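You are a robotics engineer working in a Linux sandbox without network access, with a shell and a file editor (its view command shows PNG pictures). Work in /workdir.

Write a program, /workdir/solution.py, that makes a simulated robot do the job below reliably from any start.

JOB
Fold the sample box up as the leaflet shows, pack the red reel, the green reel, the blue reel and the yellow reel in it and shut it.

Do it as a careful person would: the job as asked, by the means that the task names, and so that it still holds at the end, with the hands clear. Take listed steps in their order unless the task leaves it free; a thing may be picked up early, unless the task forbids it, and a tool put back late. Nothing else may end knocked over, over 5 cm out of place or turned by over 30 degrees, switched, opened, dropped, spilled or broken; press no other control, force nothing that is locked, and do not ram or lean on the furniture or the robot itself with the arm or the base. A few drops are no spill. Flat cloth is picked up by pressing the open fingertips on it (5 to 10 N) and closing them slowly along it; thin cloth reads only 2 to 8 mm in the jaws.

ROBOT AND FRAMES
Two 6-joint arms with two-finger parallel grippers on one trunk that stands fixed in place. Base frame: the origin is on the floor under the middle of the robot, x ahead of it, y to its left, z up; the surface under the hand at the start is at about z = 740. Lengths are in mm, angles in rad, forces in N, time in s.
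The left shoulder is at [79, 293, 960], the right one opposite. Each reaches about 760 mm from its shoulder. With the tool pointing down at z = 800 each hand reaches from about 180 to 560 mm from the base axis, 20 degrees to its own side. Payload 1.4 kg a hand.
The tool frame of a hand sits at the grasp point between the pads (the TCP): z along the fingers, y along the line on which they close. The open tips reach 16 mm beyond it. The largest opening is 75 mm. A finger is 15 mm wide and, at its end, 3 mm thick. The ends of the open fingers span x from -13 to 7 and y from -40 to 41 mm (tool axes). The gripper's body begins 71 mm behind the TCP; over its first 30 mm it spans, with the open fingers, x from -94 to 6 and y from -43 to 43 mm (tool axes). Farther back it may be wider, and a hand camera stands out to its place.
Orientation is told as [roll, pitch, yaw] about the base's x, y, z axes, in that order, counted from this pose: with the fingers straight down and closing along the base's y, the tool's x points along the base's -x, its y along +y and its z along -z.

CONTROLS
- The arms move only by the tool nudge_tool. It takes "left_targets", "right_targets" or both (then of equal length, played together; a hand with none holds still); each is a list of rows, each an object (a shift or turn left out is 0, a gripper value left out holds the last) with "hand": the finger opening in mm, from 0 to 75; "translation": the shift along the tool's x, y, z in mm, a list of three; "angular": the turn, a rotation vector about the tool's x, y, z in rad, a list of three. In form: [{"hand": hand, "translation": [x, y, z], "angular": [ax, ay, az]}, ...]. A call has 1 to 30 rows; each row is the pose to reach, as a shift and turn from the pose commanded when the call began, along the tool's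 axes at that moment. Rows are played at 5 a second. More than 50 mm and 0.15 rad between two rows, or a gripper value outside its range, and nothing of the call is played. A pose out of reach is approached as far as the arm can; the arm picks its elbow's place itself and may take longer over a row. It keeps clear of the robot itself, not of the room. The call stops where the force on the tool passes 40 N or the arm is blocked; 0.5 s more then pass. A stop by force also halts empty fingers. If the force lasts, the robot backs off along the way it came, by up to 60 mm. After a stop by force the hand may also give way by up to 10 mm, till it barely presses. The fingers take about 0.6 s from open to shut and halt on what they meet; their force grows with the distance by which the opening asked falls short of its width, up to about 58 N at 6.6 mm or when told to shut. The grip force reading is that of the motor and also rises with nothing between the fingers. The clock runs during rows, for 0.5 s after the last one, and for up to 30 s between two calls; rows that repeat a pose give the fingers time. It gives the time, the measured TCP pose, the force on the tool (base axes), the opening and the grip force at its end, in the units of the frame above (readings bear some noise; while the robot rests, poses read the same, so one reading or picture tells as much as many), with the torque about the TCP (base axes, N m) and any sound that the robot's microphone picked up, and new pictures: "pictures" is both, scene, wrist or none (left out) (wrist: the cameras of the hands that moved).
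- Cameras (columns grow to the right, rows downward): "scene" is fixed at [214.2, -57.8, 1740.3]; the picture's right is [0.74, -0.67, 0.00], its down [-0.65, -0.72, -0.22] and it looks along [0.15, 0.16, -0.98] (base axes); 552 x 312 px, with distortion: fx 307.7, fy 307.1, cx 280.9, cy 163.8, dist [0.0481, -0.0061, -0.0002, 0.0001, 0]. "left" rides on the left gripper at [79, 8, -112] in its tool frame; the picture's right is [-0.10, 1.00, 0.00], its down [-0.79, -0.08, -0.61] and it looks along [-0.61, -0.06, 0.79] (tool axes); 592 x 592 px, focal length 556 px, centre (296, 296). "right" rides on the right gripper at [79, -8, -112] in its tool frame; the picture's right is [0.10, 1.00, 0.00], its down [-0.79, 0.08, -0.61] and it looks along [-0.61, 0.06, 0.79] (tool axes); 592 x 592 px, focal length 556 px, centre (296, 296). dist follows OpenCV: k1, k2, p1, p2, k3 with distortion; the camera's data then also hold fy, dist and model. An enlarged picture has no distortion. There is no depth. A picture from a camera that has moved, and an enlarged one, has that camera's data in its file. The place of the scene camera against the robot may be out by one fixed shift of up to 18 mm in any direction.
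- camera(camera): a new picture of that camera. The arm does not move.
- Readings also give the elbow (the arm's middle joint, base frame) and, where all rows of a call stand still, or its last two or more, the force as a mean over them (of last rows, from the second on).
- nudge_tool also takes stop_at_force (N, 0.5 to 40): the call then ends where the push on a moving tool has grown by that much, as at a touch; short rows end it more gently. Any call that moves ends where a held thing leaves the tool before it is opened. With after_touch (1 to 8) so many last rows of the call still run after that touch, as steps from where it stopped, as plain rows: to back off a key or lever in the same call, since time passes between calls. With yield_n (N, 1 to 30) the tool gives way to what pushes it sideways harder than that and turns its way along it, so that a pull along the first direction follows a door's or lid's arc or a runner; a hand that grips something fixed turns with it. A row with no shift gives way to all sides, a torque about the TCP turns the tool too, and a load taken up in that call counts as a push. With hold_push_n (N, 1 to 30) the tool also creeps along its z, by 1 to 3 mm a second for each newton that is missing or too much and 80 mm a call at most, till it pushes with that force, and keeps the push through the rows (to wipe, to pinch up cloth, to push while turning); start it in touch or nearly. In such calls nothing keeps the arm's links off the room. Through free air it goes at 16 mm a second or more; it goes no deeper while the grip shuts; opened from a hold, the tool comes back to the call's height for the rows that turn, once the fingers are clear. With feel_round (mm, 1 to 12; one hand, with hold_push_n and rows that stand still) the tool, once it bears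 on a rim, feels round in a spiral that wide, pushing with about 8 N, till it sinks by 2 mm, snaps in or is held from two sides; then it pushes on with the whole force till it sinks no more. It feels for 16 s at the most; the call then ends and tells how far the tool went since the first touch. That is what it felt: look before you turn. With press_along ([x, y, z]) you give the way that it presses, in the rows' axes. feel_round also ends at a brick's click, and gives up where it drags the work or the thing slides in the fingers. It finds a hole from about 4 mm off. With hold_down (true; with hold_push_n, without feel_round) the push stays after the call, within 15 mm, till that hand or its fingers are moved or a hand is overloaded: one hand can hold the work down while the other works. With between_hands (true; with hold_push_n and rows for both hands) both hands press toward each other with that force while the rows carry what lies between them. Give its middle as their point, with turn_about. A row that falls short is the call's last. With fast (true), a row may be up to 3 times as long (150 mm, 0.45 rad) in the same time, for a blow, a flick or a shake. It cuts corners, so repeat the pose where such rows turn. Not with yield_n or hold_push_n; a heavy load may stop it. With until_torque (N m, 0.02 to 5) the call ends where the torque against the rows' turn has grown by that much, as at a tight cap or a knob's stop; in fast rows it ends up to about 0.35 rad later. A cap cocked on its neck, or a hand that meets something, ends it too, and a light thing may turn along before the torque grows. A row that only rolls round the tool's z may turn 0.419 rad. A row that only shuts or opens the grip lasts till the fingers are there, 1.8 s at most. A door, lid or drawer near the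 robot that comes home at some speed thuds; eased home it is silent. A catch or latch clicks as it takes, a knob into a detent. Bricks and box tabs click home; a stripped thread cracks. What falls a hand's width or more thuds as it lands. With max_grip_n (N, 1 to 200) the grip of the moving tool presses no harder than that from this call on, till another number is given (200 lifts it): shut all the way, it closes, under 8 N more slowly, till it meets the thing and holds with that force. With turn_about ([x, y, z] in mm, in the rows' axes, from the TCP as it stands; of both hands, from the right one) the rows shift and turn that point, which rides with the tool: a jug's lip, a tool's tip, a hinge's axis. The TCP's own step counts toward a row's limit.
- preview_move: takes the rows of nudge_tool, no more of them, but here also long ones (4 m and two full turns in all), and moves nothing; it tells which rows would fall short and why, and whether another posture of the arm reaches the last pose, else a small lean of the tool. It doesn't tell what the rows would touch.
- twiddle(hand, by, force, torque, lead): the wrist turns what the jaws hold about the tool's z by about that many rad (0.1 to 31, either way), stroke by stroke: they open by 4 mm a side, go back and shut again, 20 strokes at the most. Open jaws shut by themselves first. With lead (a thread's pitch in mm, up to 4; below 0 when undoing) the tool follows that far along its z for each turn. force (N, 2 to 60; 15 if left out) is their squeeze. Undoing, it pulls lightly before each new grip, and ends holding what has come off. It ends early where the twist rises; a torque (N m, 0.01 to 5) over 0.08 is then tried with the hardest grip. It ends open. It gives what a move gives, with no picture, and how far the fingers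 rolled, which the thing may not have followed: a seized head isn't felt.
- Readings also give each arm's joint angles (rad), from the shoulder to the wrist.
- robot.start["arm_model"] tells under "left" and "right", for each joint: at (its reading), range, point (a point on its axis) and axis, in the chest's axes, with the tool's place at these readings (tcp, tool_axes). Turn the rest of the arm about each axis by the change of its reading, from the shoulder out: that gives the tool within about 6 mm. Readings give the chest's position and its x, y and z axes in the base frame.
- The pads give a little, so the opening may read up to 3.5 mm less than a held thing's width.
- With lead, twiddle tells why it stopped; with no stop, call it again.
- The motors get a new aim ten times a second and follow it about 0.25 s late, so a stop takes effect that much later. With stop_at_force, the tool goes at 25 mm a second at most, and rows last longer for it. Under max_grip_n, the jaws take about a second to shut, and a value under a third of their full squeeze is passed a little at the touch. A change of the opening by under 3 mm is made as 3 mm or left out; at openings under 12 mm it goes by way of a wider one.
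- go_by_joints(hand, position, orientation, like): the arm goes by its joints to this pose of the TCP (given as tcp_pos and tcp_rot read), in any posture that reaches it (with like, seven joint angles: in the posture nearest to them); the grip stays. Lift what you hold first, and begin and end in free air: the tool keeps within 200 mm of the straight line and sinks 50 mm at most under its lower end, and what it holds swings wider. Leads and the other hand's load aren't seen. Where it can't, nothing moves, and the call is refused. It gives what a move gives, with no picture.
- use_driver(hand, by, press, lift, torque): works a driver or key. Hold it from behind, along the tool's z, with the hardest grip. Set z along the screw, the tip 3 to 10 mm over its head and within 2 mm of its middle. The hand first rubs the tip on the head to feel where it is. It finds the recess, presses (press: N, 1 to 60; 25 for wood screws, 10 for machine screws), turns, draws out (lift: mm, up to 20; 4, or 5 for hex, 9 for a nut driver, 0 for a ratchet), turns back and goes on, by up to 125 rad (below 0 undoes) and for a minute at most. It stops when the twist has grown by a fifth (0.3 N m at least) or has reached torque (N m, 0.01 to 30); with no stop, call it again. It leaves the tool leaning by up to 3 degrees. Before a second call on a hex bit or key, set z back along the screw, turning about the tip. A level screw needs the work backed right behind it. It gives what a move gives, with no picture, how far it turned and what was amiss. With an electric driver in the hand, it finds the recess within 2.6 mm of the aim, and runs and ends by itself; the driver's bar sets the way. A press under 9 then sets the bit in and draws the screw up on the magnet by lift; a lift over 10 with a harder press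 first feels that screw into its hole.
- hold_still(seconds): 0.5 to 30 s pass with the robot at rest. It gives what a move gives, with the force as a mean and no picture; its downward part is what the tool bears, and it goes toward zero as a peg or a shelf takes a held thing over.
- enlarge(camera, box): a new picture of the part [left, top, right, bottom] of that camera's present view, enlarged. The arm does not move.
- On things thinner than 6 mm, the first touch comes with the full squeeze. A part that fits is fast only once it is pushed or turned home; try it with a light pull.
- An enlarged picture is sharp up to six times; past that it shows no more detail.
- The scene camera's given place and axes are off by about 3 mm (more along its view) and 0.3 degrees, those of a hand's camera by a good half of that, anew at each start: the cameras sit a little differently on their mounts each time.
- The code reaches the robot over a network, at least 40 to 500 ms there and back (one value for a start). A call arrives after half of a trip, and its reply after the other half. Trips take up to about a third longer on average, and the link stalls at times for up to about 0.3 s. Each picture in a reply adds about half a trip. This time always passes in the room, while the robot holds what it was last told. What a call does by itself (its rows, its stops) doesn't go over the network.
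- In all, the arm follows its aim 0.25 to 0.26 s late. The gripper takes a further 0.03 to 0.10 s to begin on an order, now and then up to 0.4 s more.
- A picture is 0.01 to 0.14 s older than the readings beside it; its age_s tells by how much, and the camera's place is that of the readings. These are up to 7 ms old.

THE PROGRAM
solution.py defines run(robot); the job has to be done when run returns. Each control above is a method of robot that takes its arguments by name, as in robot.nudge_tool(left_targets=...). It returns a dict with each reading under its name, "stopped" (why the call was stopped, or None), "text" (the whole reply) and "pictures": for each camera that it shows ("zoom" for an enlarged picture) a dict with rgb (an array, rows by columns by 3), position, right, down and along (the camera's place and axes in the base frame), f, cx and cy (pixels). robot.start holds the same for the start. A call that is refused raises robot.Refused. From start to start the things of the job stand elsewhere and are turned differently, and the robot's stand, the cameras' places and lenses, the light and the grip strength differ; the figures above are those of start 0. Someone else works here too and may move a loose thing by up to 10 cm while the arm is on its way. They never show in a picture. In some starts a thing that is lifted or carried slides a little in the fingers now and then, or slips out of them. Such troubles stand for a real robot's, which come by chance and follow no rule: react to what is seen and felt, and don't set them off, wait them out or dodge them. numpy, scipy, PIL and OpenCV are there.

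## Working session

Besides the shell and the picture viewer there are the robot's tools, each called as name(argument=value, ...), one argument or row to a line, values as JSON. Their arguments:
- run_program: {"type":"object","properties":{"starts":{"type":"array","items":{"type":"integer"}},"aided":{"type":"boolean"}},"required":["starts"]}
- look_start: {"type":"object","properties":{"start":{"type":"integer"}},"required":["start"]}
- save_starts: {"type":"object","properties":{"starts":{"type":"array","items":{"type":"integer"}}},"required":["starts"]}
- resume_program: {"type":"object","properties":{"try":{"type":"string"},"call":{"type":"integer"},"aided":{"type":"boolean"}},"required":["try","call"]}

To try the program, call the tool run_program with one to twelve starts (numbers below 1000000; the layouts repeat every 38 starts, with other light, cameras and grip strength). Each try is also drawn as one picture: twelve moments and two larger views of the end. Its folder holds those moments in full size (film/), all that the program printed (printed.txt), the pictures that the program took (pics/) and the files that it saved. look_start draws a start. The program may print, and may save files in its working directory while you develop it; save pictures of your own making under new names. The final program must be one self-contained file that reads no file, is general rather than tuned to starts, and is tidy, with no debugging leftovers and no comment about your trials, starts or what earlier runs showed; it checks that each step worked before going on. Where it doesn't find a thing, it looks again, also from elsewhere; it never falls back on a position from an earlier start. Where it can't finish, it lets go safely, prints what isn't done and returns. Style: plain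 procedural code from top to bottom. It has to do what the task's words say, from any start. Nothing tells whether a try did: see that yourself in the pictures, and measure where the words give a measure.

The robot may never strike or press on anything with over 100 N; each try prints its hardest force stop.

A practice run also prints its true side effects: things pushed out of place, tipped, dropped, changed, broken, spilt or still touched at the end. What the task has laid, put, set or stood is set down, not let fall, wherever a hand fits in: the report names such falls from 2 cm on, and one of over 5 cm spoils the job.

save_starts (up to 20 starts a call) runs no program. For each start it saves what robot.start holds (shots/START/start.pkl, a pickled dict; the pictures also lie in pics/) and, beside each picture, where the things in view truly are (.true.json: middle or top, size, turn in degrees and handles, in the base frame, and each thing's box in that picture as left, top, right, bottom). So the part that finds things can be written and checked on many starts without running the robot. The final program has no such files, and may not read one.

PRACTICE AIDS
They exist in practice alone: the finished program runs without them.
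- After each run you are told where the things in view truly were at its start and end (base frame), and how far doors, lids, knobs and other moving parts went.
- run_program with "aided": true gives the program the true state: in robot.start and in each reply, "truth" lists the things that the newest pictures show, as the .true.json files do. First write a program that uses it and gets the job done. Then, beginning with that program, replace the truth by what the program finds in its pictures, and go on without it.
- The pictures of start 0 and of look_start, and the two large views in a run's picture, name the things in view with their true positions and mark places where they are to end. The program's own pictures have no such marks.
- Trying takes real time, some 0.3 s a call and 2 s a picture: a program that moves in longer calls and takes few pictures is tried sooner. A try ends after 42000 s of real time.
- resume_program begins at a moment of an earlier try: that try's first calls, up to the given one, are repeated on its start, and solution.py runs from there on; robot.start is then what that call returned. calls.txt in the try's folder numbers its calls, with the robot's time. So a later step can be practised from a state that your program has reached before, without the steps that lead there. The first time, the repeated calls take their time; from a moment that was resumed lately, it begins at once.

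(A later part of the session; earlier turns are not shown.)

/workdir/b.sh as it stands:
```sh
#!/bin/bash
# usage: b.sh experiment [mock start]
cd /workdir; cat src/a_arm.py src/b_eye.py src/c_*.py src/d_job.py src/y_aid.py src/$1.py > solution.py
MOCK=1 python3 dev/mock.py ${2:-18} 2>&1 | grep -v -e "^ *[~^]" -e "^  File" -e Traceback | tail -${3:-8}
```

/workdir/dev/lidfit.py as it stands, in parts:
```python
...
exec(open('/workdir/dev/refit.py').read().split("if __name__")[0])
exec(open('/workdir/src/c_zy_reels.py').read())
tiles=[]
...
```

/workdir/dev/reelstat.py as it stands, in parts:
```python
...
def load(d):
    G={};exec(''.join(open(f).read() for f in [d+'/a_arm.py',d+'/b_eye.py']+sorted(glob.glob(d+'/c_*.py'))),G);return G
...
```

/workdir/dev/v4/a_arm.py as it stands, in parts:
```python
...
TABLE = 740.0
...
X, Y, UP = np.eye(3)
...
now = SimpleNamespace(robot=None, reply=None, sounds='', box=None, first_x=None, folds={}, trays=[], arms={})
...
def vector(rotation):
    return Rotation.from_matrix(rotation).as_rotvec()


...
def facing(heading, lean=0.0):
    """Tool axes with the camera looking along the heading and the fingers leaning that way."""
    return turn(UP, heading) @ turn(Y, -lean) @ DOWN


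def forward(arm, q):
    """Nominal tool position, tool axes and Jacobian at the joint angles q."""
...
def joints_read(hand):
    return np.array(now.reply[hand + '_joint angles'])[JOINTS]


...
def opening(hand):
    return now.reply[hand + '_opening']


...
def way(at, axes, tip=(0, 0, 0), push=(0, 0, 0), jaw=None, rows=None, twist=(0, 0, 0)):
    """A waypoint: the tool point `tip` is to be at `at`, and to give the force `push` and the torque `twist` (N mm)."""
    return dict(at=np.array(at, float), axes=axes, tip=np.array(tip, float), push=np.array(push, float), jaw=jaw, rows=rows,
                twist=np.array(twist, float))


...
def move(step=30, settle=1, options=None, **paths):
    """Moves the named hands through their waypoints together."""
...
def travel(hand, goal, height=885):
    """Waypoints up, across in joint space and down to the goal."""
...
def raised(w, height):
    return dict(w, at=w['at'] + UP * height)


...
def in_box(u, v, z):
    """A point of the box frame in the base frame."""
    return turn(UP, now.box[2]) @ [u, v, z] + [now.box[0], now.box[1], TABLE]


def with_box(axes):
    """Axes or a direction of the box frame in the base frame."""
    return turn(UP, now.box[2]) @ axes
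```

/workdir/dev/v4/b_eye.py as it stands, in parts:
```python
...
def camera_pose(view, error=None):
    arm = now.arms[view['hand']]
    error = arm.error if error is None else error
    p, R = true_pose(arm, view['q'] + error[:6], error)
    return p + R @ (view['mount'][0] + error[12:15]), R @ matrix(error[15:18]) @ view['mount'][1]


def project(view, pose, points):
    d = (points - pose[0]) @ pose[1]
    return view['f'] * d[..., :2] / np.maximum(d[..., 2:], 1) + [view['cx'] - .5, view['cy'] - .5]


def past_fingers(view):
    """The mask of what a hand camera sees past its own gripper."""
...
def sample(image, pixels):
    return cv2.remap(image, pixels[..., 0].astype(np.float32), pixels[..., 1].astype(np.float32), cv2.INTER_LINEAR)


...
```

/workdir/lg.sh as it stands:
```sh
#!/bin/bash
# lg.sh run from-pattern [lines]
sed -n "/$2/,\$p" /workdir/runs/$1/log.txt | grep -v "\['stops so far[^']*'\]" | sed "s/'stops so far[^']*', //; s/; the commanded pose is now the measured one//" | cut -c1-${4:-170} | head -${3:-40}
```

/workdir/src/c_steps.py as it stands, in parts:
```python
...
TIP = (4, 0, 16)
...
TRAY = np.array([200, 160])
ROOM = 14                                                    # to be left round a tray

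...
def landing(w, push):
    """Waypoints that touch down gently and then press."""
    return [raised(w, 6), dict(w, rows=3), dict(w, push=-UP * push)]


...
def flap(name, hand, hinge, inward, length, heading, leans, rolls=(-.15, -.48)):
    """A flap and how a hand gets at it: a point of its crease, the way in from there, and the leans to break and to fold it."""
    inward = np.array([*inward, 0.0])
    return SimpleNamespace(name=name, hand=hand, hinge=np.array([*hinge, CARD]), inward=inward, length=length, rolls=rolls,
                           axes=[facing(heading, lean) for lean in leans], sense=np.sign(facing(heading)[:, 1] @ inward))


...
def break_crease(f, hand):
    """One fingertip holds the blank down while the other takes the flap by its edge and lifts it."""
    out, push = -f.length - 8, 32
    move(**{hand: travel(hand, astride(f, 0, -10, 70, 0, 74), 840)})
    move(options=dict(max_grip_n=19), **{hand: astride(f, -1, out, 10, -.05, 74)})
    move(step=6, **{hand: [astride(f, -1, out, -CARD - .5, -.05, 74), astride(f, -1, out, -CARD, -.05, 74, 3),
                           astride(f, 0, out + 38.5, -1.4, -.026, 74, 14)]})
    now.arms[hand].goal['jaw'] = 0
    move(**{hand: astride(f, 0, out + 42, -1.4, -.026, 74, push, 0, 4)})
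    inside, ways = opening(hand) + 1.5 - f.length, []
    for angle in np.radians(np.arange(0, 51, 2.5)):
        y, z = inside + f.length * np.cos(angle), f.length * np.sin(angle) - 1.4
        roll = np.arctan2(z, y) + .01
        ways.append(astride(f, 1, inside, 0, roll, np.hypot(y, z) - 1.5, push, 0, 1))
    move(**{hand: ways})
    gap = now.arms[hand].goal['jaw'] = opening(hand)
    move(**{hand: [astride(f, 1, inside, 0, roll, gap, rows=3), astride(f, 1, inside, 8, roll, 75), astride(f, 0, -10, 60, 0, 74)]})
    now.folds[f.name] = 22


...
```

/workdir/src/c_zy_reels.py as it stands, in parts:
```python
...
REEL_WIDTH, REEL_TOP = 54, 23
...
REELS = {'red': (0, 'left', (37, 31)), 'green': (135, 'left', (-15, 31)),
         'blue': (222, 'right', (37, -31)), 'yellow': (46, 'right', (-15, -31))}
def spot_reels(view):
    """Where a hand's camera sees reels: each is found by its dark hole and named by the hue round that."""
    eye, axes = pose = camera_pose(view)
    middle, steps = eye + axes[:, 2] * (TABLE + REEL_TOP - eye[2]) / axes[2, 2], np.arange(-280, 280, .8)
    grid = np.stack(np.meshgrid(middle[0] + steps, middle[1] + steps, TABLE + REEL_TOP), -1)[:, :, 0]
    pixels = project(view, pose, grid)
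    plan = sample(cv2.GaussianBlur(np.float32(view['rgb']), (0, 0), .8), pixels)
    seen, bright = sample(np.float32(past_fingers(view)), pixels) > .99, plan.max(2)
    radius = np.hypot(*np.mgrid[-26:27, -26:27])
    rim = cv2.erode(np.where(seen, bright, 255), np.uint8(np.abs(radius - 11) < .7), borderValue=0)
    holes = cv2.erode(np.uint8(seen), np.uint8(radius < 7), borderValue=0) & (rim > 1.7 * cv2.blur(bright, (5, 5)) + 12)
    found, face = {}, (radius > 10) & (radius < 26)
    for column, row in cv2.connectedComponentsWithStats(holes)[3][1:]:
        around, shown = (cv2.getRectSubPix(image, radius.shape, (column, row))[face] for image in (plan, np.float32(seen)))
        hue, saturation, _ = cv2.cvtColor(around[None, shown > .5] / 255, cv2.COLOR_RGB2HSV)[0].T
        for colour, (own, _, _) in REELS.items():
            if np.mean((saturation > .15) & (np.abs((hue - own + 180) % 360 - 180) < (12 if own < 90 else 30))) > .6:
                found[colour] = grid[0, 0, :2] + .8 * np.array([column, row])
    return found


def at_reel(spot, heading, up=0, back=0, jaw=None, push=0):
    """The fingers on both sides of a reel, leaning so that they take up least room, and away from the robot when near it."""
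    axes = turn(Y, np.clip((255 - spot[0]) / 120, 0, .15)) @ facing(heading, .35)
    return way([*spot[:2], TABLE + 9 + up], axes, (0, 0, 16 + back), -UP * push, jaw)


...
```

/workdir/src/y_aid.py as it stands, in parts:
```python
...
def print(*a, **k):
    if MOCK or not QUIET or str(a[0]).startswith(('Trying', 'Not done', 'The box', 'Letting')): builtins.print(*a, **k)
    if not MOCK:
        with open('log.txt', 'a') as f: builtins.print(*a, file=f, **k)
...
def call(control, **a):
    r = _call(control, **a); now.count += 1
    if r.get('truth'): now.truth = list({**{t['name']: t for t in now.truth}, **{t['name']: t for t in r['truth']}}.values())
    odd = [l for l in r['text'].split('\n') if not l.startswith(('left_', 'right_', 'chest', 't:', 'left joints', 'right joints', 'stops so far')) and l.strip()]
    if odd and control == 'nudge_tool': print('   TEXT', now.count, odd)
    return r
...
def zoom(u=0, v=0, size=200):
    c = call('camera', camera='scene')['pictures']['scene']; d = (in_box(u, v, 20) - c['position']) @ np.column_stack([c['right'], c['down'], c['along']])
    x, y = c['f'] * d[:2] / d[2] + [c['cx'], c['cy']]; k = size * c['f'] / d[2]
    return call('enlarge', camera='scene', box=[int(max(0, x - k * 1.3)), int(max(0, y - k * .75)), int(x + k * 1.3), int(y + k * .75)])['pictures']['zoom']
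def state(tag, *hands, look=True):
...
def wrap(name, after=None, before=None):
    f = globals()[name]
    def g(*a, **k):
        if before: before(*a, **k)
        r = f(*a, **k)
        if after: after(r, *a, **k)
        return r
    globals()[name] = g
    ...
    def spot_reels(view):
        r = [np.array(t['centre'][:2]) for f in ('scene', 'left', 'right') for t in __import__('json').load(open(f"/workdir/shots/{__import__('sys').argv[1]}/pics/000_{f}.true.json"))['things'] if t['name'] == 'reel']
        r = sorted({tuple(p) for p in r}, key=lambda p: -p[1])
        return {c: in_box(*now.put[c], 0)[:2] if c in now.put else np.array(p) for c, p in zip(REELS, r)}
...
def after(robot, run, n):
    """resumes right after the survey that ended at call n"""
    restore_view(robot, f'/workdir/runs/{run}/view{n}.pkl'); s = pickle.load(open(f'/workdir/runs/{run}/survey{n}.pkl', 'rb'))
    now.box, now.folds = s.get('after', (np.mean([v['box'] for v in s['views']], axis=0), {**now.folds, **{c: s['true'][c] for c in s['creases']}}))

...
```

```bash
cd /workdir && python3 dev/reelplan.py "[('123_start16/view707',621,-305),('123_start16/view707',331,-358),('123_start16/view745',342,-30),('119_start2/view44',434,-366),('113_start4/view729',491,-186)]"; cat > dev/reelfeat.py <<'E'
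import sys,pickle,glob,re,os,numpy as np,cv2
os.chdir('/workdir')
G={};exec(''.join(open(f).read() for f in ['src/a_arm.py','src/b_eye.py']+sorted(glob.glob('src/c_*.py'))),G);globals().update({k:v for k,v in G.items() if not k.startswith('__')})
rows=[]
for f in sorted(glob.glob('runs/*/view*.pkl')):
    if int(f[5:8])<100:continue
    v=pickle.load(open(f,'rb'));c=v.get('caller',[]) if isinstance(v,dict) else []
    if not ({'pack','search','pick','shut_lid'}&set(c)): continue
    now.arms=v['arms'];view=v['view']
    for k,p in spot_reels(view).items():
        pose=camera_pose(view);steps=np.arange(-45,45.1,1.0)
        grid=np.stack(np.meshgrid(p[0]+steps,p[1]+steps,TABLE+REEL_TOP),-1)[:,:,0];px=project(view,pose,grid)
        plan=sample(np.float32(view['rgb']),px);seen=sample(np.float32(past_fingers(view)),px)>.99;r=np.hypot(*np.mgrid[-45:46,-45:46])
        h,s,val=cv2.split(cv2.cvtColor(plan/255,cv2.COLOR_RGB2HSV));face=(r>8)&(r<21)&seen
        hh=(h[face]-REELS[k][0]+180)%360-180
        rows.append((f[5:-4],k,np.median(hh),np.median(s[face]),np.median(val[face]),val[r<2.5].mean()/np.median(val[face]),np.linalg.norm(p-pose[0][:2]),p.round()))
for k in REELS:
    a=np.array([r[2:7] for r in rows if r[1]==k]);print(k,len(a));print(np.percentile(a,[0,2,50,98,100],axis=0).round(2).T)
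for r in rows:
    if r[5]>.3 or r[3]<.3 : print(r[0],r[1],np.round(r[2:7],2),r[7])
E
python3 dev/reelfeat.py | cut -c1-140 | head -70
```

```text
123_start16/view707 ringmin 0.0 hole 0.0 [0. 0. 0.] [0. 0. 0.]
123_start16/view707 ringmin 161.0 hole 1.0 [165. 138.  37.] [47.4   0.78  0.65]
123_start16/view745 ringmin 164.0 hole 12.0 [169. 141.  34.] [47.32  0.8   0.66]
119_start2/view44 ringmin 0.0 hole 0.0 [242. 202.  44.] [47.79  0.82  0.95]
113_start4/view729 ringmin 114.0 hole 20.0 [251. 239. 154.] [52.52  0.39  0.98]
red 247
[[-3.1900e+00 -1.3400e+00  2.2600e+00  3.9200e+00  4.6100e+00]
 [ 2.6000e-01  3.4000e-01  6.8000e-01  8.4000e-01  8.8000e-01]
 [ 3.4000e-01  3.8000e-01  7.8000e-01  1.0000e+00  1.0000e+00]
 [ 1.0000e-02  1.0000e-02  4.0000e-02  1.4000e-01  2.9000e-01]
 [ 7.4000e+01  9.6260e+01  1.6414e+02  2.6044e+02  3.4690e+02]]
green 216
[[-1.5000e+01 -5.8000e+00  2.3400e+00  8.5600e+00  1.3520e+01]
 [ 2.2000e-01  2.5000e-01  5.5000e-01  6.6000e-01  6.8000e-01]
 [ 2.2000e-01  3.5000e-01  6.1000e-01  9.0000e-01  9.8000e-01]
 [ 1.0000e-02  1.0000e-02  7.0000e-02  2.2000e-01  4.6000e-01]
 [ 7.9020e+01  8.7580e+01  1.2478e+02  2.9409e+02  3.5685e+02]]
blue 161
[[-3.9300e+00 -1.6000e+00  5.7000e-01  4.9800e+00  5.1800e+00]
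 [ 3.1000e-01  3.9000e-01  6.4000e-01  7.5000e-01  7.7000e-01]
 [ 3.9000e-01  4.4000e-01  6.9000e-01  9.1000e-01  9.4000e-01]
 [ 1.0000e-02  1.0000e-02  3.0000e-02  1.1000e-01  2.4000e-01]
 [ 8.4460e+01  1.0140e+02  1.5030e+02  3.1367e+02  3.3161e+02]]
yellow 130
[[-1.0880e+01 -5.6400e+00  1.3300e+00  1.0600e+01  1.1090e+01]
 [ 2.5000e-01  4.0000e-01  7.7000e-01  8.3000e-01  8.4000e-01]
 [ 3.7000e-01  5.3000e-01  8.5000e-01  1.0000e+00  1.0000e+00]
 [ 1.0000e-02  1.0000e-02  6.0000e-02  2.7000e-01  3.5000e-01]
 [ 8.3990e+01  8.6780e+01  1.2753e+02  3.4103e+02  4.3655e+02]]
105_start3/view655 red [-2.8500e+00  2.9000e-01  1.0000e+00  1.4000e-01  3.4639e+02] [501. 376.]
113_start4/view680 green [-7.1000e-01  2.3000e-01  5.8000e-01  1.0000e-02  1.4264e+02] [457. 363.]
119_start12/view1154 green [1.6000e-01 2.5000e-01 9.0000e-01 3.0000e-02 1.4624e+02] [329. 439.]
119_start12/view1248 green [  1.3    0.45   0.61   0.33 143.29] [440.  70.]
119_start12/view36 green [  2.94   0.5    0.74   0.46 150.1 ] [336. 434.]
123_start1/view670 green [1.3520e+01 2.4000e-01 8.0000e-01 2.0000e-02 1.4667e+02] [418. 340.]
123_start12/view691 green [3.9000e-01 2.6000e-01 8.2000e-01 3.0000e-02 1.4271e+02] [331. 440.]
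123_start12/view887 green [-1.1400e+00  2.2000e-01  6.1000e-01  1.0000e-02  2.5552e+02] [310.  50.]
123_start12/view887 red [4.1000e-01 2.6000e-01 6.7000e-01 1.0000e-02 2.4778e+02] [364.  48.]
123_start14/view36 green [-1.5000e+01  2.2000e-01  6.8000e-01  1.0000e-02  3.3019e+02] [487. 336.]
123_start14/view598 green [-1.5000e+01  2.2000e-01  7.1000e-01  1.0000e-02  3.2878e+02] [485. 335.]
123_start16/view707 yellow [-7.2000e+00  2.5000e-01  4.8000e-01  3.4000e-01  4.3536e+02] [ 621. -305.]
123_start16/view722 yellow [-7.2000e+00  2.5000e-01  5.1000e-01  2.9000e-01  4.3655e+02] [ 621. -306.]
123_start2/view44 yellow [  1.97   0.78   0.96   0.35 186.14] [ 434. -366.]
```

View /tmp/plan.png

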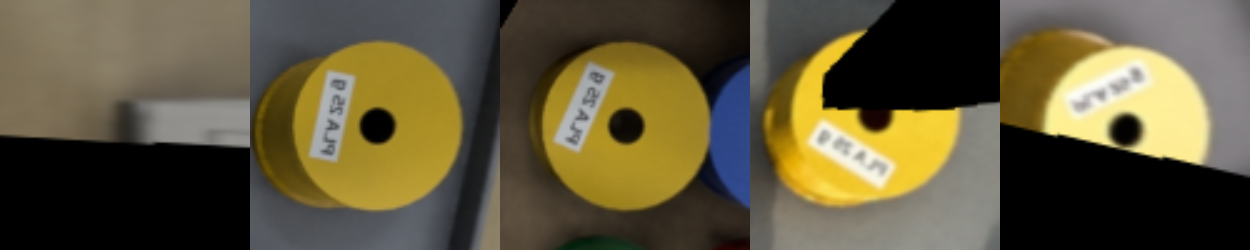

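```bash
cd /workdir && python3 - <<'E'
p='src/c_zy_reels.py';s=open(p).read()
a=s.index("    found, face = {}");b=s.index("def at_reel")
s=s[:a]+'''    found, face = [], (radius > 10) & (radius < 26)
    for column, row in cv2.connectedComponentsWithStats(holes)[3][1:]:
        around, shown = (cv2.getRectSubPix(image, radius.shape, (column, row))[face] for image in (plan, np.float32(seen)))
        hue, saturation, _ = cv2.cvtColor(around[None, shown > .5] / 255, cv2.COLOR_RGB2HSV)[0].T
        for colour, (own, _, _) in REELS.items():
            like = (saturation > (.32 if colour == 'yellow' else .15)) & (np.abs((hue - own + 180) % 360 - 180) < (13 if own < 90 else 30))
            if like.mean() > .6:
                found.append((saturation @ like, colour, grid[0, 0, :2] + .8 * np.array([column, row])))
    return {colour: spot for _, colour, spot in sorted(found, key=lambda candidate: candidate[0])}


'''+s[b:]
open(p,'w').write(s)
E
cat > src/e1.py <<'E'
_play = play
def play(plans, options):
    r = _play(plans, options)
    for h in plans:
        a = now.arms[h]
        if np.linalg.norm(a.goal['push']) > 17:
            p, R, _ = forward(a, a.q)
            print(now.step, now.count, h, 'push', a.goal['push'].round(), 'lead', (a.sent[0] - p).round(), round(np.linalg.norm(a.sent[0] - p)), round(np.linalg.norm(vector(a.sent[1] @ R.T)), 2), (a.aim - a.q).round(2))
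    return r
wrap('set_tabs', lambda r: None)
E
./b.sh e1 2 400 | grep push; grep -l "was blocked" runs/*/log.txt runs/*/printed.txt | tr '\n' ' '
```

```text
0 50 right push [ -3.   5. -16.] lead [-53.  15. -34.] 65 0.19 [ 0.04  0.07  0.06  0.   -0.12  0.02]
1 99 left push [  0.  -6. -32.] lead [-52.  12. -68.] 86 0.17 [ 0.03  0.17  0.06 -0.06 -0.05  0.03]
1 100 left push [  0.  -6. -32.] lead [ -11.  -63. -115.] 132 0.32 [ 0.03  0.17  0.04 -0.4  -0.21  0.11]
2 163 right push [  0.   6. -32.] lead [-53.  -8. -62.] 81 0.17 [ 0.03  0.16  0.06 -0.05 -0.06  0.03]
2 164 right push [  0.   6. -32.] lead [ -10.   64. -106.] 125 0.32 [ 0.03  0.17  0.03 -0.38 -0.23  0.11]
5 345 left push [  0.   0. -19.] lead [-29.  46. -44.] 71 0.22 [-0.01  0.1   0.04  0.06  0.11 -0.02]
5 346 left push [  0.   0. -19.] lead [-20.  42. -46.] 65 0.2 [-0.01  0.1   0.04  0.02  0.13 -0.03]
5 347 left push [  0.   0. -19.] lead [-11.  38. -48.] 62 0.18 [-0.01  0.1   0.03 -0.02  0.15 -0.04]
5 349 left push [  0.   0. -25.] lead [-40.  62. -55.] 92 0.29 [-0.01  0.13  0.06  0.07  0.15 -0.03]
5 350 left push [  0.   0. -25.] lead [-28.  56. -58.] 85 0.26 [-0.01  0.13  0.05  0.02  0.17 -0.03]
5 351 left push [  0.   0. -25.] lead [-16.  51. -61.] 81 0.23 [-0.01  0.13  0.05 -0.03  0.19 -0.04]
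5 358 left push [  0.   0. -20.] lead [-17.  29. -58.] 67 0.14 [ 0.01  0.12  0.07 -0.06  0.06 -0.01]
6 379 left push [ -6.   0. -32.] lead [-165.   91. -113.] 219 0.7 [0.03 0.22 0.16 0.28 0.19 0.03]
6 380 left push [ -6.   0. -32.] lead [-236.  123. -123.] 293 0.96 [0.03 0.21 0.17 0.57 0.05 0.04]
7 421 left push [  0.  -6. -32.] lead [-120.   30.  -85.] 150 0.44 [ 0.04  0.19  0.08  0.15 -0.14  0.03]
7 422 left push [  0.  -6. -32.] lead [ -76.  -21. -112.] 137 0.33 [ 0.04  0.2   0.07 -0.12 -0.31  0.07]
8 474 right push [  0.   6. -32.] lead [-120.  -30.  -85.] 150 0.44 [ 0.04  0.19  0.08  0.15 -0.14  0.03]
8 475 right push [  0.   6. -32.] lead [ -76.   21. -112.] 137 0.33 [ 0.04  0.2   0.07 -0.12 -0.31  0.07]
9 541 right push [  0.   0. -20.] lead [-79. -75. -63.] 126 0.4 [ 0.01  0.12  0.08  0.2   0.1  -0.01]
9 545 right push [  0.   0. -20.] lead [-79. -75. -63.] 126 0.4 [ 0.01  0.12  0.08  0.2   0.1  -0.01]
9 546 right push [  0.   0. -20.] lead [-79. -75. -63.] 126 0.4 [ 0.01  0.12  0.08  0.2   0.1  -0.01]
9 547 right push [  0.   0. -20.] lead [-79. -75. -63.] 126 0.4 [ 0.01  0.12  0.08  0.2   0.1  -0.01]
9 548 right push [  0.   0. -20.] lead [-79. -75. -63.] 126 0.4 [ 0.01  0.12  0.08  0.2   0.1  -0.01]
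9 549 right push [  0.   0. -20.] lead [-79. -75. -63.] 126 0.4 [ 0.01  0.12  0.08  0.2   0.1  -0.01]
9 550 right push [  0.   0. -20.] lead [-79. -75. -63.] 126 0.4 [ 0.01  0.12  0.08  0.2   0.1  -0.01]
9 551 right push [  0.   0. -20.] lead [-79. -75. -63.] 126 0.4 [ 0.01  0.12  0.08  0.2   0.1  -0.01]
9 552 right push [  0.   0. -20.] lead [-79. -75. -63.] 126 0.4 [ 0.01  0.12  0.08  0.2   0.1  -0.01]
9 553 right push [  0.   0. -20.] lead [-79. -75. -63.] 126 0.4 [ 0.01  0.12  0.08  0.2   0.1  -0.01]
9 554 right push [  0.   0. -20.] lead [-79. -75. -63.] 126 0.4 [ 0.01  0.12  0.08  0.2   0.1  -0.01]
9 555 right push [  0.   0. -20.] lead [-79. -75. -63.] 126 0.4 [ 0.01  0.12  0.08  0.2   0.1  -0.01]
9 556 right push [  0.   0. -20.] lead [-79. -75. -63.] 126 0.4 [ 0.01  0.12  0.08  0.2   0.1  -0.01]
9 557 right push [  0.   0. -20.] lead [-79. -75. -63.] 126 0.4 [ 0.01  0.12  0.08  0.2   0.1  -0.01]
9 558 right push [  0.   0. -20.] lead [-79. -75. -63.] 126 0.4 [ 0.01  0.12  0.08  0.2   0.1  -0.01]
9 559 right push [  0.   0. -20.] lead [-79. -75. -63.] 126 0.4 [ 0.01  0.12  0.08  0.2   0.1  -0.01]
9 560 right push [  0.   0. -20.] lead [-79. -75. -63.] 126 0.4 [ 0.01  0.12  0.08  0.2   0.1  -0.01]
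9 561 right push [  0.   0. -20.] lead [-79. -75. -63.] 126 0.4 [ 0.01  0.12  0.08  0.2   0.1  -0.01]
9 562 right push [  0.   0. -20.] lead [-79. -75. -63.] 126 0.4 [ 0.01  0.12  0.08  0.2   0.1  -0.01]
9 563 right push [  0.   0. -20.] lead [-79. -75. -63.] 126 0.4 [ 0.01  0.12  0.08  0.2   0.1  -0.01]
9 564 right push [  0.   0. -20.] lead [-79. -75. -63.] 126 0.4 [ 0.01  0.12  0.08  0.2   0.1  -0.01]
9 565 right push [  0.   0. -20.] lead [-79. -75. -63.] 126 0.4 [ 0.01  0.12  0.08  0.2   0.1  -0.01]
9 566 right push [  0.   0. -20.] lead [-79. -75. -63.] 126 0.4 [ 0.01  0.12  0.08  0.2   0.1  -0.01]
9 567 right push [  0.   0. -20.] lead [-79. -75. -63.] 126 0.4 [ 0.01  0.12  0.08  0.2   0.1  -0.01]
runs/123_start1/log.txt runs/123_start12/log.txt runs/123_start14/log.txt runs/123_start16/log.txt runs/123_start2/log.txt runs/123_start4/log.txt runs/023_start18/printed.txt runs/024_start18/printed.txt runs/040_start3/printed.txt runs/062_start7/printed.txt runs/068_start7/printed.txt runs/123_start1/printed.txt runs/123_start12/printed.txt runs/123_start14/printed.txt runs/123_start16/printed.txt runs/123_start2/printed.txt runs/123_start4/printed.txt 
```

```bash
cd /workdir && sed -n '/^def break_crease/,/^def sweep/p' runs/119_start12/solution.py; for r in 119_start12 119_start8 113_start4 113_start1 113_start12 119_start16 119_start2; do echo $r $(grep -E "break_crease|^==" runs/$r/log.txt | sed -E 's/^== ([0-9]+).*/|\1/; s/ *break_crease.*t[0-9.]+ ?/b:/' | tr '\n' ' ' | cut -c1-330); done; for r in 123_start*; do :; done; for r in runs/123_start*; do echo $r $(grep -E "break_crease|^==" $r/log.txt | sed -E 's/^== ([0-9]+).*/|\1/; s/ *break_crease.*t[0-9.]+ ?/b:/' | tr '\n' ' ' | cut -c1-330); done; grep -h -B1 "was blocked" runs/0{23,24,40,62,68}_*/printed.txt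 | cut -c1-220 | head -20
```

```text
def break_crease(f, hand):
    """One fingertip holds the blank down while the other takes the flap by its edge and lifts it."""
    out, push = -f.length - 8, 27
    move(**{hand: travel(hand, astride(f, 0, -10, 70, 0, 74), 840)})
    move(options=dict(max_grip_n=15), **{hand: astride(f, -1, out, 10, -.05, 74)})
    move(step=6, **{hand: [astride(f, -1, out, -CARD - .5, -.05, 74), astride(f, -1, out, -CARD, -.05, 74, 3),
                           astride(f, 0, out + 38.5, -1.4, -.026, 74, 14)]})
    now.arms[hand].goal['jaw'] = 0
    move(**{hand: astride(f, 0, out + 42, -1.4, -.026, 74, push, 0, 4)})
    inside, ways = opening(hand) + 1.5 - f.length, []
    for angle in np.radians(np.arange(0, 51, 2.5)):
        y, z = inside + f.length * np.cos(angle), f.length * np.sin(angle) - 1.4
        roll = np.arctan2(z, y) + .01
        ways.append(astride(f, 1, inside, 0, roll, np.hypot(y, z) - 1.5, push, 0, 1))
    move(**{hand: ways})
    gap = now.arms[hand].goal['jaw'] = opening(hand)
    move(**{hand: [astride(f, 1, inside, 0, roll, gap, rows=3), astride(f, 1, inside, 8, roll, 75), astride(f, 0, -10, 60, 0, 74)]})
    now.folds[f.name] = 22


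def sweep(f, upto):
119_start12 |0 |1 b:ls=16 |2 b:rs=14 |3 |4 |5 |6 b:tuck=4 b:tuck=19 |7 b:top=87 b:ls=90 b: b: b: b: b:lw=17 |8 b: b:rw=4 b: b:rw=21 |9 |10 |11 |12
119_start8 |0 |1 b:ls=19 |2 b:rs=20 |3 |4 |5 |6 b:tuck=21 |7 b:lw=22 |8 b:rw=21 |9 |10 |11 |12 |13 |14
113_start4 |0 |1 b:ls=22 |2 b:rs=20 |3 |4 |5 |6 b:tuck=22 |7 b:lw=23 top=87 |8 b:rw=22 |9 |10 |11 |12 |13 |14
113_start1 |0 |1 b:ls=19 |2 b:rs=19 |3 |4 |5
113_start12 |0 |1 b:ls=17 |2
119_start16 |0 |1 b:ls=17
119_start2 |0 |1 b:ls=18
runs/123_start1 |0 |1 b:ls=21 |2 b:rs=21 |3 |4 |5 |6 |7 b:lw=22 |8 b:rw=22 |9 |10 |11 |12 |13 |14
runs/123_start12 |0 |1 b:ls=19 |2 b:rs=16 |3 |4 |5 |6 |7 b:lw=20 top=87 |8 b:rw=20 |9 |10 |11 |12 |13 |14
runs/123_start14 |0 |1 b:ls=22 |2 b:rs=22 |3 |4 |5 |6 |7 b:lw=23 top=87 |8 b:rw=23 |9 |10 |11 |12 |13 |14
runs/123_start16 |0 |1 b:ls=20 |2 b:rs=20 |3 |4 |5 |6 |7 b:lw=21 |8 b:rw=21 |9 |10 |11 |12 |13 |14
runs/123_start2 |0 |1 b:ls=20 |2 b:rs=22 |3 |4 |5 |6 |7
runs/123_start4 |0 |1 b:ls=21 |2 b:rs=21 |3 |4 |5 |6 |7 b:lw=23 top=87 |8 b:inner=92 rw=22 |9
load 8.8 l err [-2, -2, 0] F [0, 17, 2] o 55.1 g 7.7 r err [6, 14, 1] F [-6, -17, 4] o 55.1 g 6.9   | box=[365.0, 9.0, 742.0],-94.0,t0
  !! stopped in row 3 (left hand): the arm was blocked (hand on something outside); the commanded pose is now the measured one []
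--
4 10.4 l err [-1, -4, -1] F [-4, 16, 2] o 54.8 g 5.2 r err [5, 9, -2] F [-4, -15, 2] o 54.8 g 5.6   | box=[365.0, 5.0, 741.0],-94.0,t0 ls=3 rs=1
  !! stopped in row 1 (left hand): the arm was blocked (hand on something outside); the commanded pose is now the measured one []
--
edge 59 roll 30/32 #65 r e[-3,11,0] F[5,10,20] o53.0 g8 | 359,5,741 y-9 t0 ls=62 
   TEXT ['t: 145.4', "right joints allow a turn about the tool's z of: [0.873, -3.142]", 'stops so far: 1', 'stopped in row 6 (right hand): the arm was blocked; the commanded pose is now the measured one']
--
    raise Trouble(f"a move was cut short: {reply['stopped'] or 'out of reach'}")
<run_path>.Trouble: a move was cut short: stopped in row 6 (right hand): the arm was blocked; the commanded pose is now the measured one
--
CHECKPOINT half7 call 208
   TEXT ['t: 471.8', "left joints allow a turn about the tool's z of: [0.873, -1.396]", "right joints allow a turn about the tool's z of: [3.316, -0.873]", 'stops so far: 1', 'stopped in row 2 (left hand): the arm was bl
--
    raise Trouble(f"a move was cut short: {reply['stopped'] or 'out of reach'}")
<run_path>.Trouble: a move was cut short: stopped in row 2 (left hand): the arm was blocked (arm near the other arm); the commanded pose is now the measured one
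--
F 17 #245 r e[7,2,-3] F[17,2,8] o13.7 g0 | 381,-19,741 y0 t0  
   TEXT ['t: 508.5', "left joints allow a turn about the tool's z of: [1.222, -1.396]", "right joints allow a turn about the tool's z of: [3.316, -0.873]", 'stops so far: 1', 'stopped in row 4 (left hand): the arm was bl
```

```bash
cd /workdir && cat > src/e1.py <<'E'
def run(robot):
    after(robot, '123_start2', 457)
    f = flap('left wing', 'left', (190, 76.9), (0, -1), 39, 0, (.45, .2))
    plain = call
    def loud(c, **a):
        r = plain(c, **a)
        if c == 'nudge_tool': print(now.count, len(a['left_targets']), r['left_tcp_pos'], r['left_force'], r['left_ft_torque'], r['left_opening'], r['left_grasp_force'], (now.arms['left'].aim - joints_read('left')).round(2), r['t'])
        return r
    globals()['call'] = loud
    try: break_crease(f, 'left')
    except Trouble as t: print(t); print(now.reply['text'])
    zoom(190, 76, 120); call('camera', camera='left'); state('end')
E
./b.sh e1 2 3
```

```text
462 23 [366.87807250456274, 56.26084796500075, 660.0136937744886] [-0.7, -0.2, 0.3] [0.02, 0.0, 0.0] 69 0.0 [-0.17 -0.28  0.56 -0.35 -0.26 -0.12] 0.0
463 11 [441.4816823514265, 99.56078483296145, 818.8980752864851] [-0.7, -0.2, 0.3] [0.02, 0.0, 0.0] 74.0 0.0 [ 0.22  0.62 -0.43  0.29  0.11  0.17] 0.0
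mock ok 9 calls
```

resume_program(
  try="123_start2",
  call=457,
  aided=true,
)

```text
start 2: the program ran to its end; ended at 1266 s after 8 calls; force stops 0; side effects: sample box left dust is still touched; picture: runs/124_start2/film.png
truly, at the start (base frame, mm): sample box middle [369.0, -59.0, 741.0], turned -92.0 degrees; reel middle [281.0, 200.0, 754.0], turned -79.0 degrees; sample box inside top [371.0, -59.0, 743.0], turned -92.0 degrees; reel middle [370.0, 216.0, 754.0], turned -79.0 degrees; reel middle [391.0, -286.0, 754.0], turned -147.0 degrees; reel middle [439.0, -362.0, 754.0], turned -147.0 degrees; sample box left front ear middle [276.0, 51.0, 741.0], turned to -0.0 degrees (shut 90.0, open 0.0); sample box right side middle [365.0, -164.0, 741.0], turned to -0.0 degrees (shut 90.0, open 0.0); sample box right front ear middle [267.0, -160.0, 741.0], turned to -0.0 degrees (shut 90.0, open 0.0); sample box front wall middle [273.0, -55.0, 741.0], turned to -0.0 degrees (shut 90.0, open 0.0); sample box wall top middle [246.0, -54.0, 741.0], turned to -0.0 degrees (shut 90.0, open 0.0); sample box left side middle [373.0, 47.0, 741.0], turned to -0.0 degrees (shut 90.0, open 0.0); sample box inner wall middle [219.0, -53.0, 741.0], turned to 0.0 degrees (shut 90.0, open 0.0); sample box right back ear middle [460.0, -168.0, 741.0], turned to 0.0 degrees (shut 90.0, open 0.0); second sample tray middle [415.0, -324.0, 746.0], turned -147.0 degrees; first sample tray middle [326.0, 208.0, 746.0], turned -79.0 degrees
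truly, at the end (base frame, mm): sample box middle [253.0, -6.0, 742.0], turned -90.0 degrees; reel middle [281.0, 200.0, 754.0], turned -79.0 degrees; sample box inside top [255.0, -6.0, 743.0], turned -90.0 degrees; reel middle [370.0, 216.0, 754.0], turned -79.0 degrees; reel middle [391.0, -286.0, 754.0], turned -147.0 degrees; reel middle [439.0, -362.0, 754.0], turned -147.0 degrees; sample box left lid wing middle [443.0, 88.0, 742.0], turned to 1.2 degrees (shut 90.0, open 0.0); sample box lid middle [439.0, -7.0, 741.0], turned to 0.0 degrees (shut 90.0, open 0.0); sample box lid flap middle [517.0, -8.0, 758.0], turned to 56.0 degrees (shut 90.0, open 0.0); sample box left back ear middle [320.0, 49.0, 766.0], turned to 94.1 degrees (shut 90.0, open 0.0); sample box back wall middle [349.0, -6.0, 742.0], turned to -0.0 degrees (shut 90.0, open 0.0); first sample tray middle [326.0, 208.0, 746.0], turned -79.0 degrees; sample box left side middle [254.0, 76.0, 766.0], turned to 89.8 degrees (shut 90.0, open 0.0); sample box right back ear middle [319.0, -61.0, 766.0], turned to 94.3 degrees (shut 90.0, open 0.0); sample box right lid wing middle [442.0, -102.0, 742.0], turned to 0.1 degrees (shut 90.0, open 0.0); second sample tray middle [415.0, -324.0, 746.0], turned -147.0 degrees
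truly, parts that move: sample box left front ear turns from 90 (shut) to 0 (open) degrees: -0 at the start, -27.9 to 172 on the way, 89.6 at the end; sample box right side turns from 90 (shut) to 0 (open) degrees: -0 at the start, -0 to 145.3 on the way, 89.7 at the end; sample box right front ear turns from 90 (shut) to 0 (open) degrees: -0 at the start, -24.8 to 172 on the way, 89.6 at the end; sample box front wall turns from 90 (shut) to 0 (open) degrees: -0 at the start, -0 to 90.7 on the way, 89.4 at the end; sample box wall top turns from 90 (shut) to 0 (open) degrees: -0 at the start, -0 to 97.5 on the way, 87 at the end; sample box left side turns from 90 (shut) to 0 (open) degrees: -0 at the start, -0 to 146.7 on the way, 89.8 at the end; sample box inner wall turns from 90 (shut) to 0 (open) degrees: 0 at the start, 0 to 110.3 on the way, 92.2 at the end; sample box right back ear turns from 90 (shut) to 0 (open) degrees: 0 at the start, -24.8 to 172 on the way, 94.3 at the end
458 11 [439.9, 97.6, 826.1] [0.2, 1.3, 2.4] [-0.08, 0.09, 0.05] 74.8 0.0 [-0.02  0.16 -0.26  0.51 -0.23  0.5 ] 1258.0
459 4 [438.6, 99.5, 766.1] [0.9, -1.0, 2.1] [0.09, 0.03, -0.01] 74.8 0.1 [ 0.03 -0.08 -0.1   0.23  0.06 -0.01] 1259.5
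460 7 [435.1, 100.1, 750.4] [-2.3, 4.1, 14.6] [-0.55, -0.25, -0.03] 74.8 0.1 [-0.01 -0.03  0.02 -0.02 -0.02  0.  ] 1261.7
   TEXT 461 ['stopped in row 5 (left hand): the arm was blocked (hand on something outside); the commanded pose is now the measured one']
461 5 [439.4, 97.0, 751.9] [4.3, -3.0, 3.5] [-0.02, -0.01, 0.04] 60.5 0.1 [ 0.01  0.08  0.05  0.08 -0.01 -0.01] 1264.0
a move was cut short: stopped in row 5 (left hand): the arm was blocked (hand on something outside); the commanded pose is now the measured one
t: 1264.0
left_tcp_pos: [439.4, 97.0, 751.9]
left_tcp_rot: [-0.049, -0.346, 0.114]
left_force: [4.3, -3.0, 3.5]
left_ft_torque: [-0.02, -0.01, 0.04]
left_opening: 60.5
left_grasp_force: 0.1
left_joint angles: [0.496, 0.737, 0.0, 1.773, 0.318, 1.724, 0.576]
left_elbow: [233.0, 206.0, 1155.8]
right_tcp_pos: [248.9, -294.4, 933.6]
right_tcp_rot: [0.03, -0.041, 0.014]
right_force: [0.9, 0.6, -0.5]
right_ft_torque: [0.02, 0.01, -0.03]
right_opening: 75.1
right_grasp_force: 0.1
right_joint angles: [0.005, -0.173, 0.0, 2.162, 1.11, 1.541, -0.009]
right_elbow: [35.1, -299.9, 1220.1]
left joints allow a turn about the tool's z of: [2.793, -1.396]
chest position: [-0.2, -0.2, 960.0]
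chest axes: [[1.0, 0.0, 0.0001], [0.0, 1.0, 0.0], [-0.0001, 0.0, 1.0]]
stops so far: 2
stopped in row 5 (left hand): the arm was blocked (hand on something outside); the commanded pose is now the measured one
end #465 | 253,-5,742 y0 t0 lbe=94 lfe=90 ls=90 rbe=94 rs=90 tuck=56
```

```bash
cd /workdir && cat > src/e1.py <<'E'
def run(robot):
    after(robot, '123_start2', 457)
    move(left=travel('left', way(in_box(190, 30, 60), with_box(facing(0, .45)), TIP, jaw=40)))
    for lean, head, u in ((.45, 0, 190), (.2, 0, 190), (.65, -1.57, 240)):
        for push, rows in ((26, 4), (32, 4), (32, 9), (36, 4), (36, 9)):
            w = way(in_box(u, 30, 2), with_box(facing(head, lean)), TIP, jaw=40)
            move(left=raised(w, 30))
            move(left=landing(w, 14))
            try:
                move(left=dict(w, push=-UP * push, rows=rows)); a = now.arms['left']
                s = f"lead {np.linalg.norm(a.sent[0] - now.reply['left_tcp_pos']):.0f} F {now.reply['left_force']} dq {(a.aim - joints_read('left')).round(2)}"
                move(left=dict(w, push=-UP * push, rows=6)); s += ' held'
                move(left=dict(w, rows=4))
            except Trouble as t: s = str(t)[20:100]
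            print(lean, push, rows, s)
            move(left=raised(w, 30))
E
./b.sh e1 2 2
```

```text
0.65 36 9 lead 0 F [-0.7, -0.2, 0.3] dq [ 0.  0. -0.  0.  0.  0.] held
mock ok 91 calls
```

resume_program(
  try="123_start2",
  call=457,
  aided=true,
)

```text
start 2: the program ran to its end; ended at 1387 s after 71 calls; force stops 6, the hardest at 46 N; side effects: none; picture: runs/125_start2/film.png
truly, at the start (base frame, mm): sample box middle [369.0, -59.0, 741.0], turned -92.0 degrees; reel middle [281.0, 200.0, 754.0], turned -79.0 degrees; sample box inside top [371.0, -59.0, 743.0], turned -92.0 degrees; reel middle [370.0, 216.0, 754.0], turned -79.0 degrees; reel middle [391.0, -286.0, 754.0], turned -147.0 degrees; reel middle [439.0, -362.0, 754.0], turned -147.0 degrees; sample box left front ear middle [276.0, 51.0, 741.0], turned to -0.0 degrees (shut 90.0, open 0.0); sample box right side middle [365.0, -164.0, 741.0], turned to -0.0 degrees (shut 90.0, open 0.0); sample box right front ear middle [267.0, -160.0, 741.0], turned to -0.0 degrees (shut 90.0, open 0.0); sample box front wall middle [273.0, -55.0, 741.0], turned to -0.0 degrees (shut 90.0, open 0.0); sample box wall top middle [246.0, -54.0, 741.0], turned to -0.0 degrees (shut 90.0, open 0.0); sample box left side middle [373.0, 47.0, 741.0], turned to -0.0 degrees (shut 90.0, open 0.0); sample box inner wall middle [219.0, -53.0, 741.0], turned to 0.0 degrees (shut 90.0, open 0.0); sample box right back ear middle [460.0, -168.0, 741.0], turned to 0.0 degrees (shut 90.0, open 0.0); second sample tray middle [415.0, -324.0, 746.0], turned -147.0 degrees; first sample tray middle [326.0, 208.0, 746.0], turned -79.0 degrees
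truly, at the end (base frame, mm): sample box middle [266.0, -1.0, 742.0], turned -89.0 degrees; reel middle [281.0, 200.0, 754.0], turned -79.0 degrees; sample box inside top [267.0, -1.0, 743.0], turned -89.0 degrees; reel middle [370.0, 216.0, 754.0], turned -79.0 degrees; reel middle [391.0, -286.0, 754.0], turned -147.0 degrees; reel middle [439.0, -362.0, 754.0], turned -147.0 degrees; sample box lid middle [452.0, 2.0, 741.0], turned to 0.0 degrees (shut 90.0, open 0.0); sample box left lid wing middle [453.0, 97.0, 742.0], turned to 0.2 degrees (shut 90.0, open 0.0); sample box lid flap middle [532.0, 3.0, 755.0], turned to 44.2 degrees (shut 90.0, open 0.0); sample box back wall middle [361.0, 0.0, 742.0], turned to -0.0 degrees (shut 90.0, open 0.0); sample box right lid wing middle [457.0, -93.0, 742.0], turned to 0.1 degrees (shut 90.0, open 0.0); sample box left back ear middle [331.0, 55.0, 766.0], turned to 94.0 degrees (shut 90.0, open 0.0); sample box right back ear middle [333.0, -55.0, 766.0], turned to 94.3 degrees (shut 90.0, open 0.0); sample box left side middle [264.0, 80.0, 766.0], turned to 89.7 degrees (shut 90.0, open 0.0); first sample tray middle [326.0, 208.0, 746.0], turned -79.0 degrees; second sample tray middle [415.0, -324.0, 746.0], turned -147.0 degrees
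truly, parts that move: sample box left front ear turns from 90 (shut) to 0 (open) degrees: -0 at the start, -0 to -0 on the way, -0 at the end; sample box right side turns from 90 (shut) to 0 (open) degrees: -0 at the start, -0 to 89.7 on the way, 89.7 at the end; sample box right front ear turns from 90 (shut) to 0 (open) degrees: -0 at the start, -0 to -0 on the way, -0 at the end; sample box front wall turns from 90 (shut) to 0 (open) degrees: -0 at the start, -0 to -0 on the way, -0 at the end; sample box wall top turns from 90 (shut) to 0 (open) degrees: -0 at the start, -0 to -0 on the way, -0 at the end; sample box left side turns from 90 (shut) to 0 (open) degrees: -0 at the start, -0 to 89.8 on the way, 89.7 at the end; sample box inner wall turns from 90 (shut) to 0 (open) degrees: 0 at the start, 0 to 0 on the way, 0 at the end; sample box right back ear turns from 90 (shut) to 0 (open) degrees: 0 at the start, 0 to 94.3 on the way, 94.3 at the end
the measured one']
0.45 32 9 : stopped in row 10 (left hand): the arm was blocked (hand on something outside)
   TEXT 475 ['stopped in row 5 (left hand): the force on the tool passed its limit at 41 N (the readings are from after the stop); the commanded pose is now the measured one']
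0.45 36 4 : stopped in row 5 (left hand): the force on the tool passed its limit at 41 N (
   TEXT 479 ['stopped in row 9 (left hand): the force on the tool passed its limit at 40 N (the readings are from after the stop); the commanded pose is now the measured one']
0.45 36 9 : stopped in row 9 (left hand): the force on the tool passed its limit at 40 N (
0.2 26 4 lead 98 F [2.5, -0.5, 31.0] dq [ 0.    0.16  0.07 -0.03  0.02  0.  ] held
0.2 32 4 lead 122 F [4.4, -0.8, 37.8] dq [ 0.01  0.2   0.08 -0.02  0.02  0.  ] held
0.2 32 9 lead 122 F [-2.4, 2.8, 35.9] dq [ 0.01  0.2   0.08 -0.03  0.02  0.01] held
   TEXT 501 ['stopped in row 5 (left hand): the force on the tool passed its limit at 42 N (the readings are from after the stop); the commanded pose is now the measured one']
0.2 36 4 : stopped in row 5 (left hand): the force on the tool passed its limit at 42 N (
   TEXT 505 ['stopped in row 10 (left hand): the force on the tool passed its limit at 42 N (the readings are from after the stop); the commanded pose is now the measured one']
0.2 36 9 : stopped in row 10 (left hand): the force on the tool passed its limit at 42 N 
0.65 26 4 lead 145 F [0.5, -0.3, 31.4] dq [0.   0.18 0.08 0.13 0.15 0.  ] held
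   TEXT 515 ['stopped in row 5 (left hand): the arm was blocked (hand on something outside); the commanded pose is now the measured one']
0.65 32 4 : stopped in row 5 (left hand): the arm was blocked (hand on something outside);
   TEXT 519 ['stopped in row 10 (left hand): the arm was blocked (hand on something outside); the commanded pose is now the measured one']
0.65 32 9 : stopped in row 10 (left hand): the arm was blocked (hand on something outside)
   TEXT 523 ['stopped in row 5 (left hand): the force on the tool passed its limit at 40 N (the readings are from after the stop); the commanded pose is now the measured one']
0.65 36 4 : stopped in row 5 (left hand): the force on the tool passed its limit at 40 N (
   TEXT 527 ['stopped in row 9 (left hand): the force on the tool passed its limit at 46 N (the readings are from after the stop); the commanded pose is now the measured one']
0.65 36 9 : stopped in row 9 (left hand): the force on the tool passed its limit at 46 N (
```

```bash
cd /workdir && ./lg.sh 123_start12 '== 6' 22; ls runs/123_start12/ck*; python3 - <<'E'
p='/workdir/src/c_steps.py';s=open(p).read()
s=s.replace('''    out, push = -f.length - 8, 32
''','''    out, far = -f.length - 8, np.linalg.norm((in_box(*f.hinge) - now.arms[hand].points[1])[:2])
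    push = min(32, SHOULDER_TORQUE / far)
''').replace('''ROOM = 14 ''','''SHOULDER_TORQUE = 12500                                      # N mm; with more the robot takes the arm for blocked
ROOM = 14 ''')
open(p,'w').write(s)
E
cat > src/e1.py <<'E'
_play = play
def play(plans, options):
    r = _play(plans, options)
    for h in plans:
        a = now.arms[h]
        if np.linalg.norm(a.goal['push']) > 22:
            p, R, _ = forward(a, a.q)
            print(now.step, now.count, h, 'push', a.goal['push'].round(), round(np.linalg.norm(a.sent[0] - p)), (a.aim - a.q).round(3), (a.aim - joints_read(h)).round(3), now.reply[h + '_force'], opening(h))
    return r
wrap('break_crease', lambda r, *a: state('  break'))
E
./b.sh e1 2 400 | grep push | grep -v '^5'
```

```text
== 6 fold the tuck up #456
  see #460 l 388,16,0 err -0.4,7.1,1.5  2
  see #472 l 259,19,0 err 1.7,4.6,1.2 tuck=0(0) 2
   TEXT 477 ['stopped in row 23 (left hand): the arm was blocked (hand on something outside)']
Trying to fold the tuck up: a move was cut short: stopped in row 23 (left hand): the arm was blocked (hand on something outside).
  see #488 l 241,16,2 err 2.1,4.0,0.9 tuck=19(18) 2
    sweep #510 | 239,12,742 y1 t0 tuck=54
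  see #516 l 241,16,2 err 2.1,3.8,1.1 tuck=53(54) 2
== 7 fold the left wing up #517
  see #521 l 241,17,2 err 1.8,4.6,1.2 lw=0(0) 2
    break_crease #528 | 239,13,742 y1 t0 lw=20 top=87
  see #532 l 242,18,2 err 2.7,4.8,1.2 lw=21(20) 2
    sweep #565 | 239,13,742 y1 t0 lw=92
  see #571 l 242,18,2 err 2.8,5.0,1.3 lw=94(92) 2
== 8 fold the right wing up #572
  see #576 r 242,17,2 err 2.6,4.1,1.3 rw=0(0) 2
    break_crease #583 | 239,12,742 y1 t0 rw=20
  see #587 r 242,16,2 err 2.7,4.0,1.3 rw=21(20) 2
    sweep #620 | 239,12,742 y1 t0 rw=91
  see #626 r 242,16,2 err 3.3,5.0,1.2 rw=92(91) 2
== 9 crease the back wall #627
  see #631 l 242,12,2 err 2.7,1.1,1.2 back=0(-0) 2
runs/123_start12/ck142.pkl
runs/123_start12/ck2.pkl
runs/123_start12/ck290.pkl
runs/123_start12/ck339.pkl
runs/123_start12/ck373.pkl
runs/123_start12/ck456.pkl
runs/123_start12/ck517.pkl
runs/123_start12/ck572.pkl
runs/123_start12/ck627.pkl
runs/123_start12/ck683.pkl
runs/123_start12/ck702.pkl
runs/123_start12/ck721.pkl
runs/123_start12/ck740.pkl
runs/123_start12/ck767.pkl
runs/123_start12/ck89.pkl
1 99 left push [  0.  -6. -32.] 86 [ 0.03  0.17  0.06 -0.06 -0.05  0.04] [-0.  0. -0.  0. -0. -0.] [-0.7, -0.2, 0.3] 69
1 100 left push [  0.  -6. -32.] 132 [ 0.03  0.17  0.04 -0.4  -0.21  0.11] [ 0.  0. -0.  0.  0.  0.] [-0.7, -0.2, 0.3] 69
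2 163 right push [  0.   6. -32.] 81 [ 0.03  0.16  0.06 -0.05 -0.06  0.04] [-0.  0. -0.  0. -0. -0.] [0.3, -0.1, 0.5] 69
2 164 right push [  0.   6. -32.] 125 [ 0.03  0.17  0.03 -0.38 -0.23  0.11] [ 0.  0. -0.  0.  0.  0.] [0.3, -0.1, 0.5] 69
6 379 left push [ -5.   0. -25.] 176 [0.02 0.17 0.13 0.22 0.15 0.03] [ 0.  0. -0.  0. -0.  0.] [-0.7, -0.2, 0.3] 69
6 380 left push [ -5.   0. -25.] 236 [0.02 0.16 0.14 0.44 0.04 0.03] [ 0.  0.  0. -0.  0.  0.] [-0.7, -0.2, 0.3] 69
7 421 left push [  0.  -5. -29.] 138 [ 0.04  0.18  0.07  0.14 -0.13  0.03] [-0.  0. -0.  0. -0. -0.] [-0.7, -0.2, 0.3] 69
7 422 left push [  0.  -5. -29.] 126 [ 0.04  0.18  0.06 -0.1  -0.28  0.07] [ 0.  0. -0.  0.  0.  0.] [-0.7, -0.2, 0.3] 69
8 474 right push [  0.   5. -29.] 138 [ 0.04  0.18  0.07  0.14 -0.13  0.03] [-0.  0. -0.  0. -0. -0.] [0.3, -0.1, 0.5] 69
8 475 right push [  0.   5. -29.] 126 [ 0.04  0.18  0.06 -0.1  -0.28  0.07] [ 0.  0. -0.  0.  0.  0.] [0.3, -0.1, 0.5] 69
```

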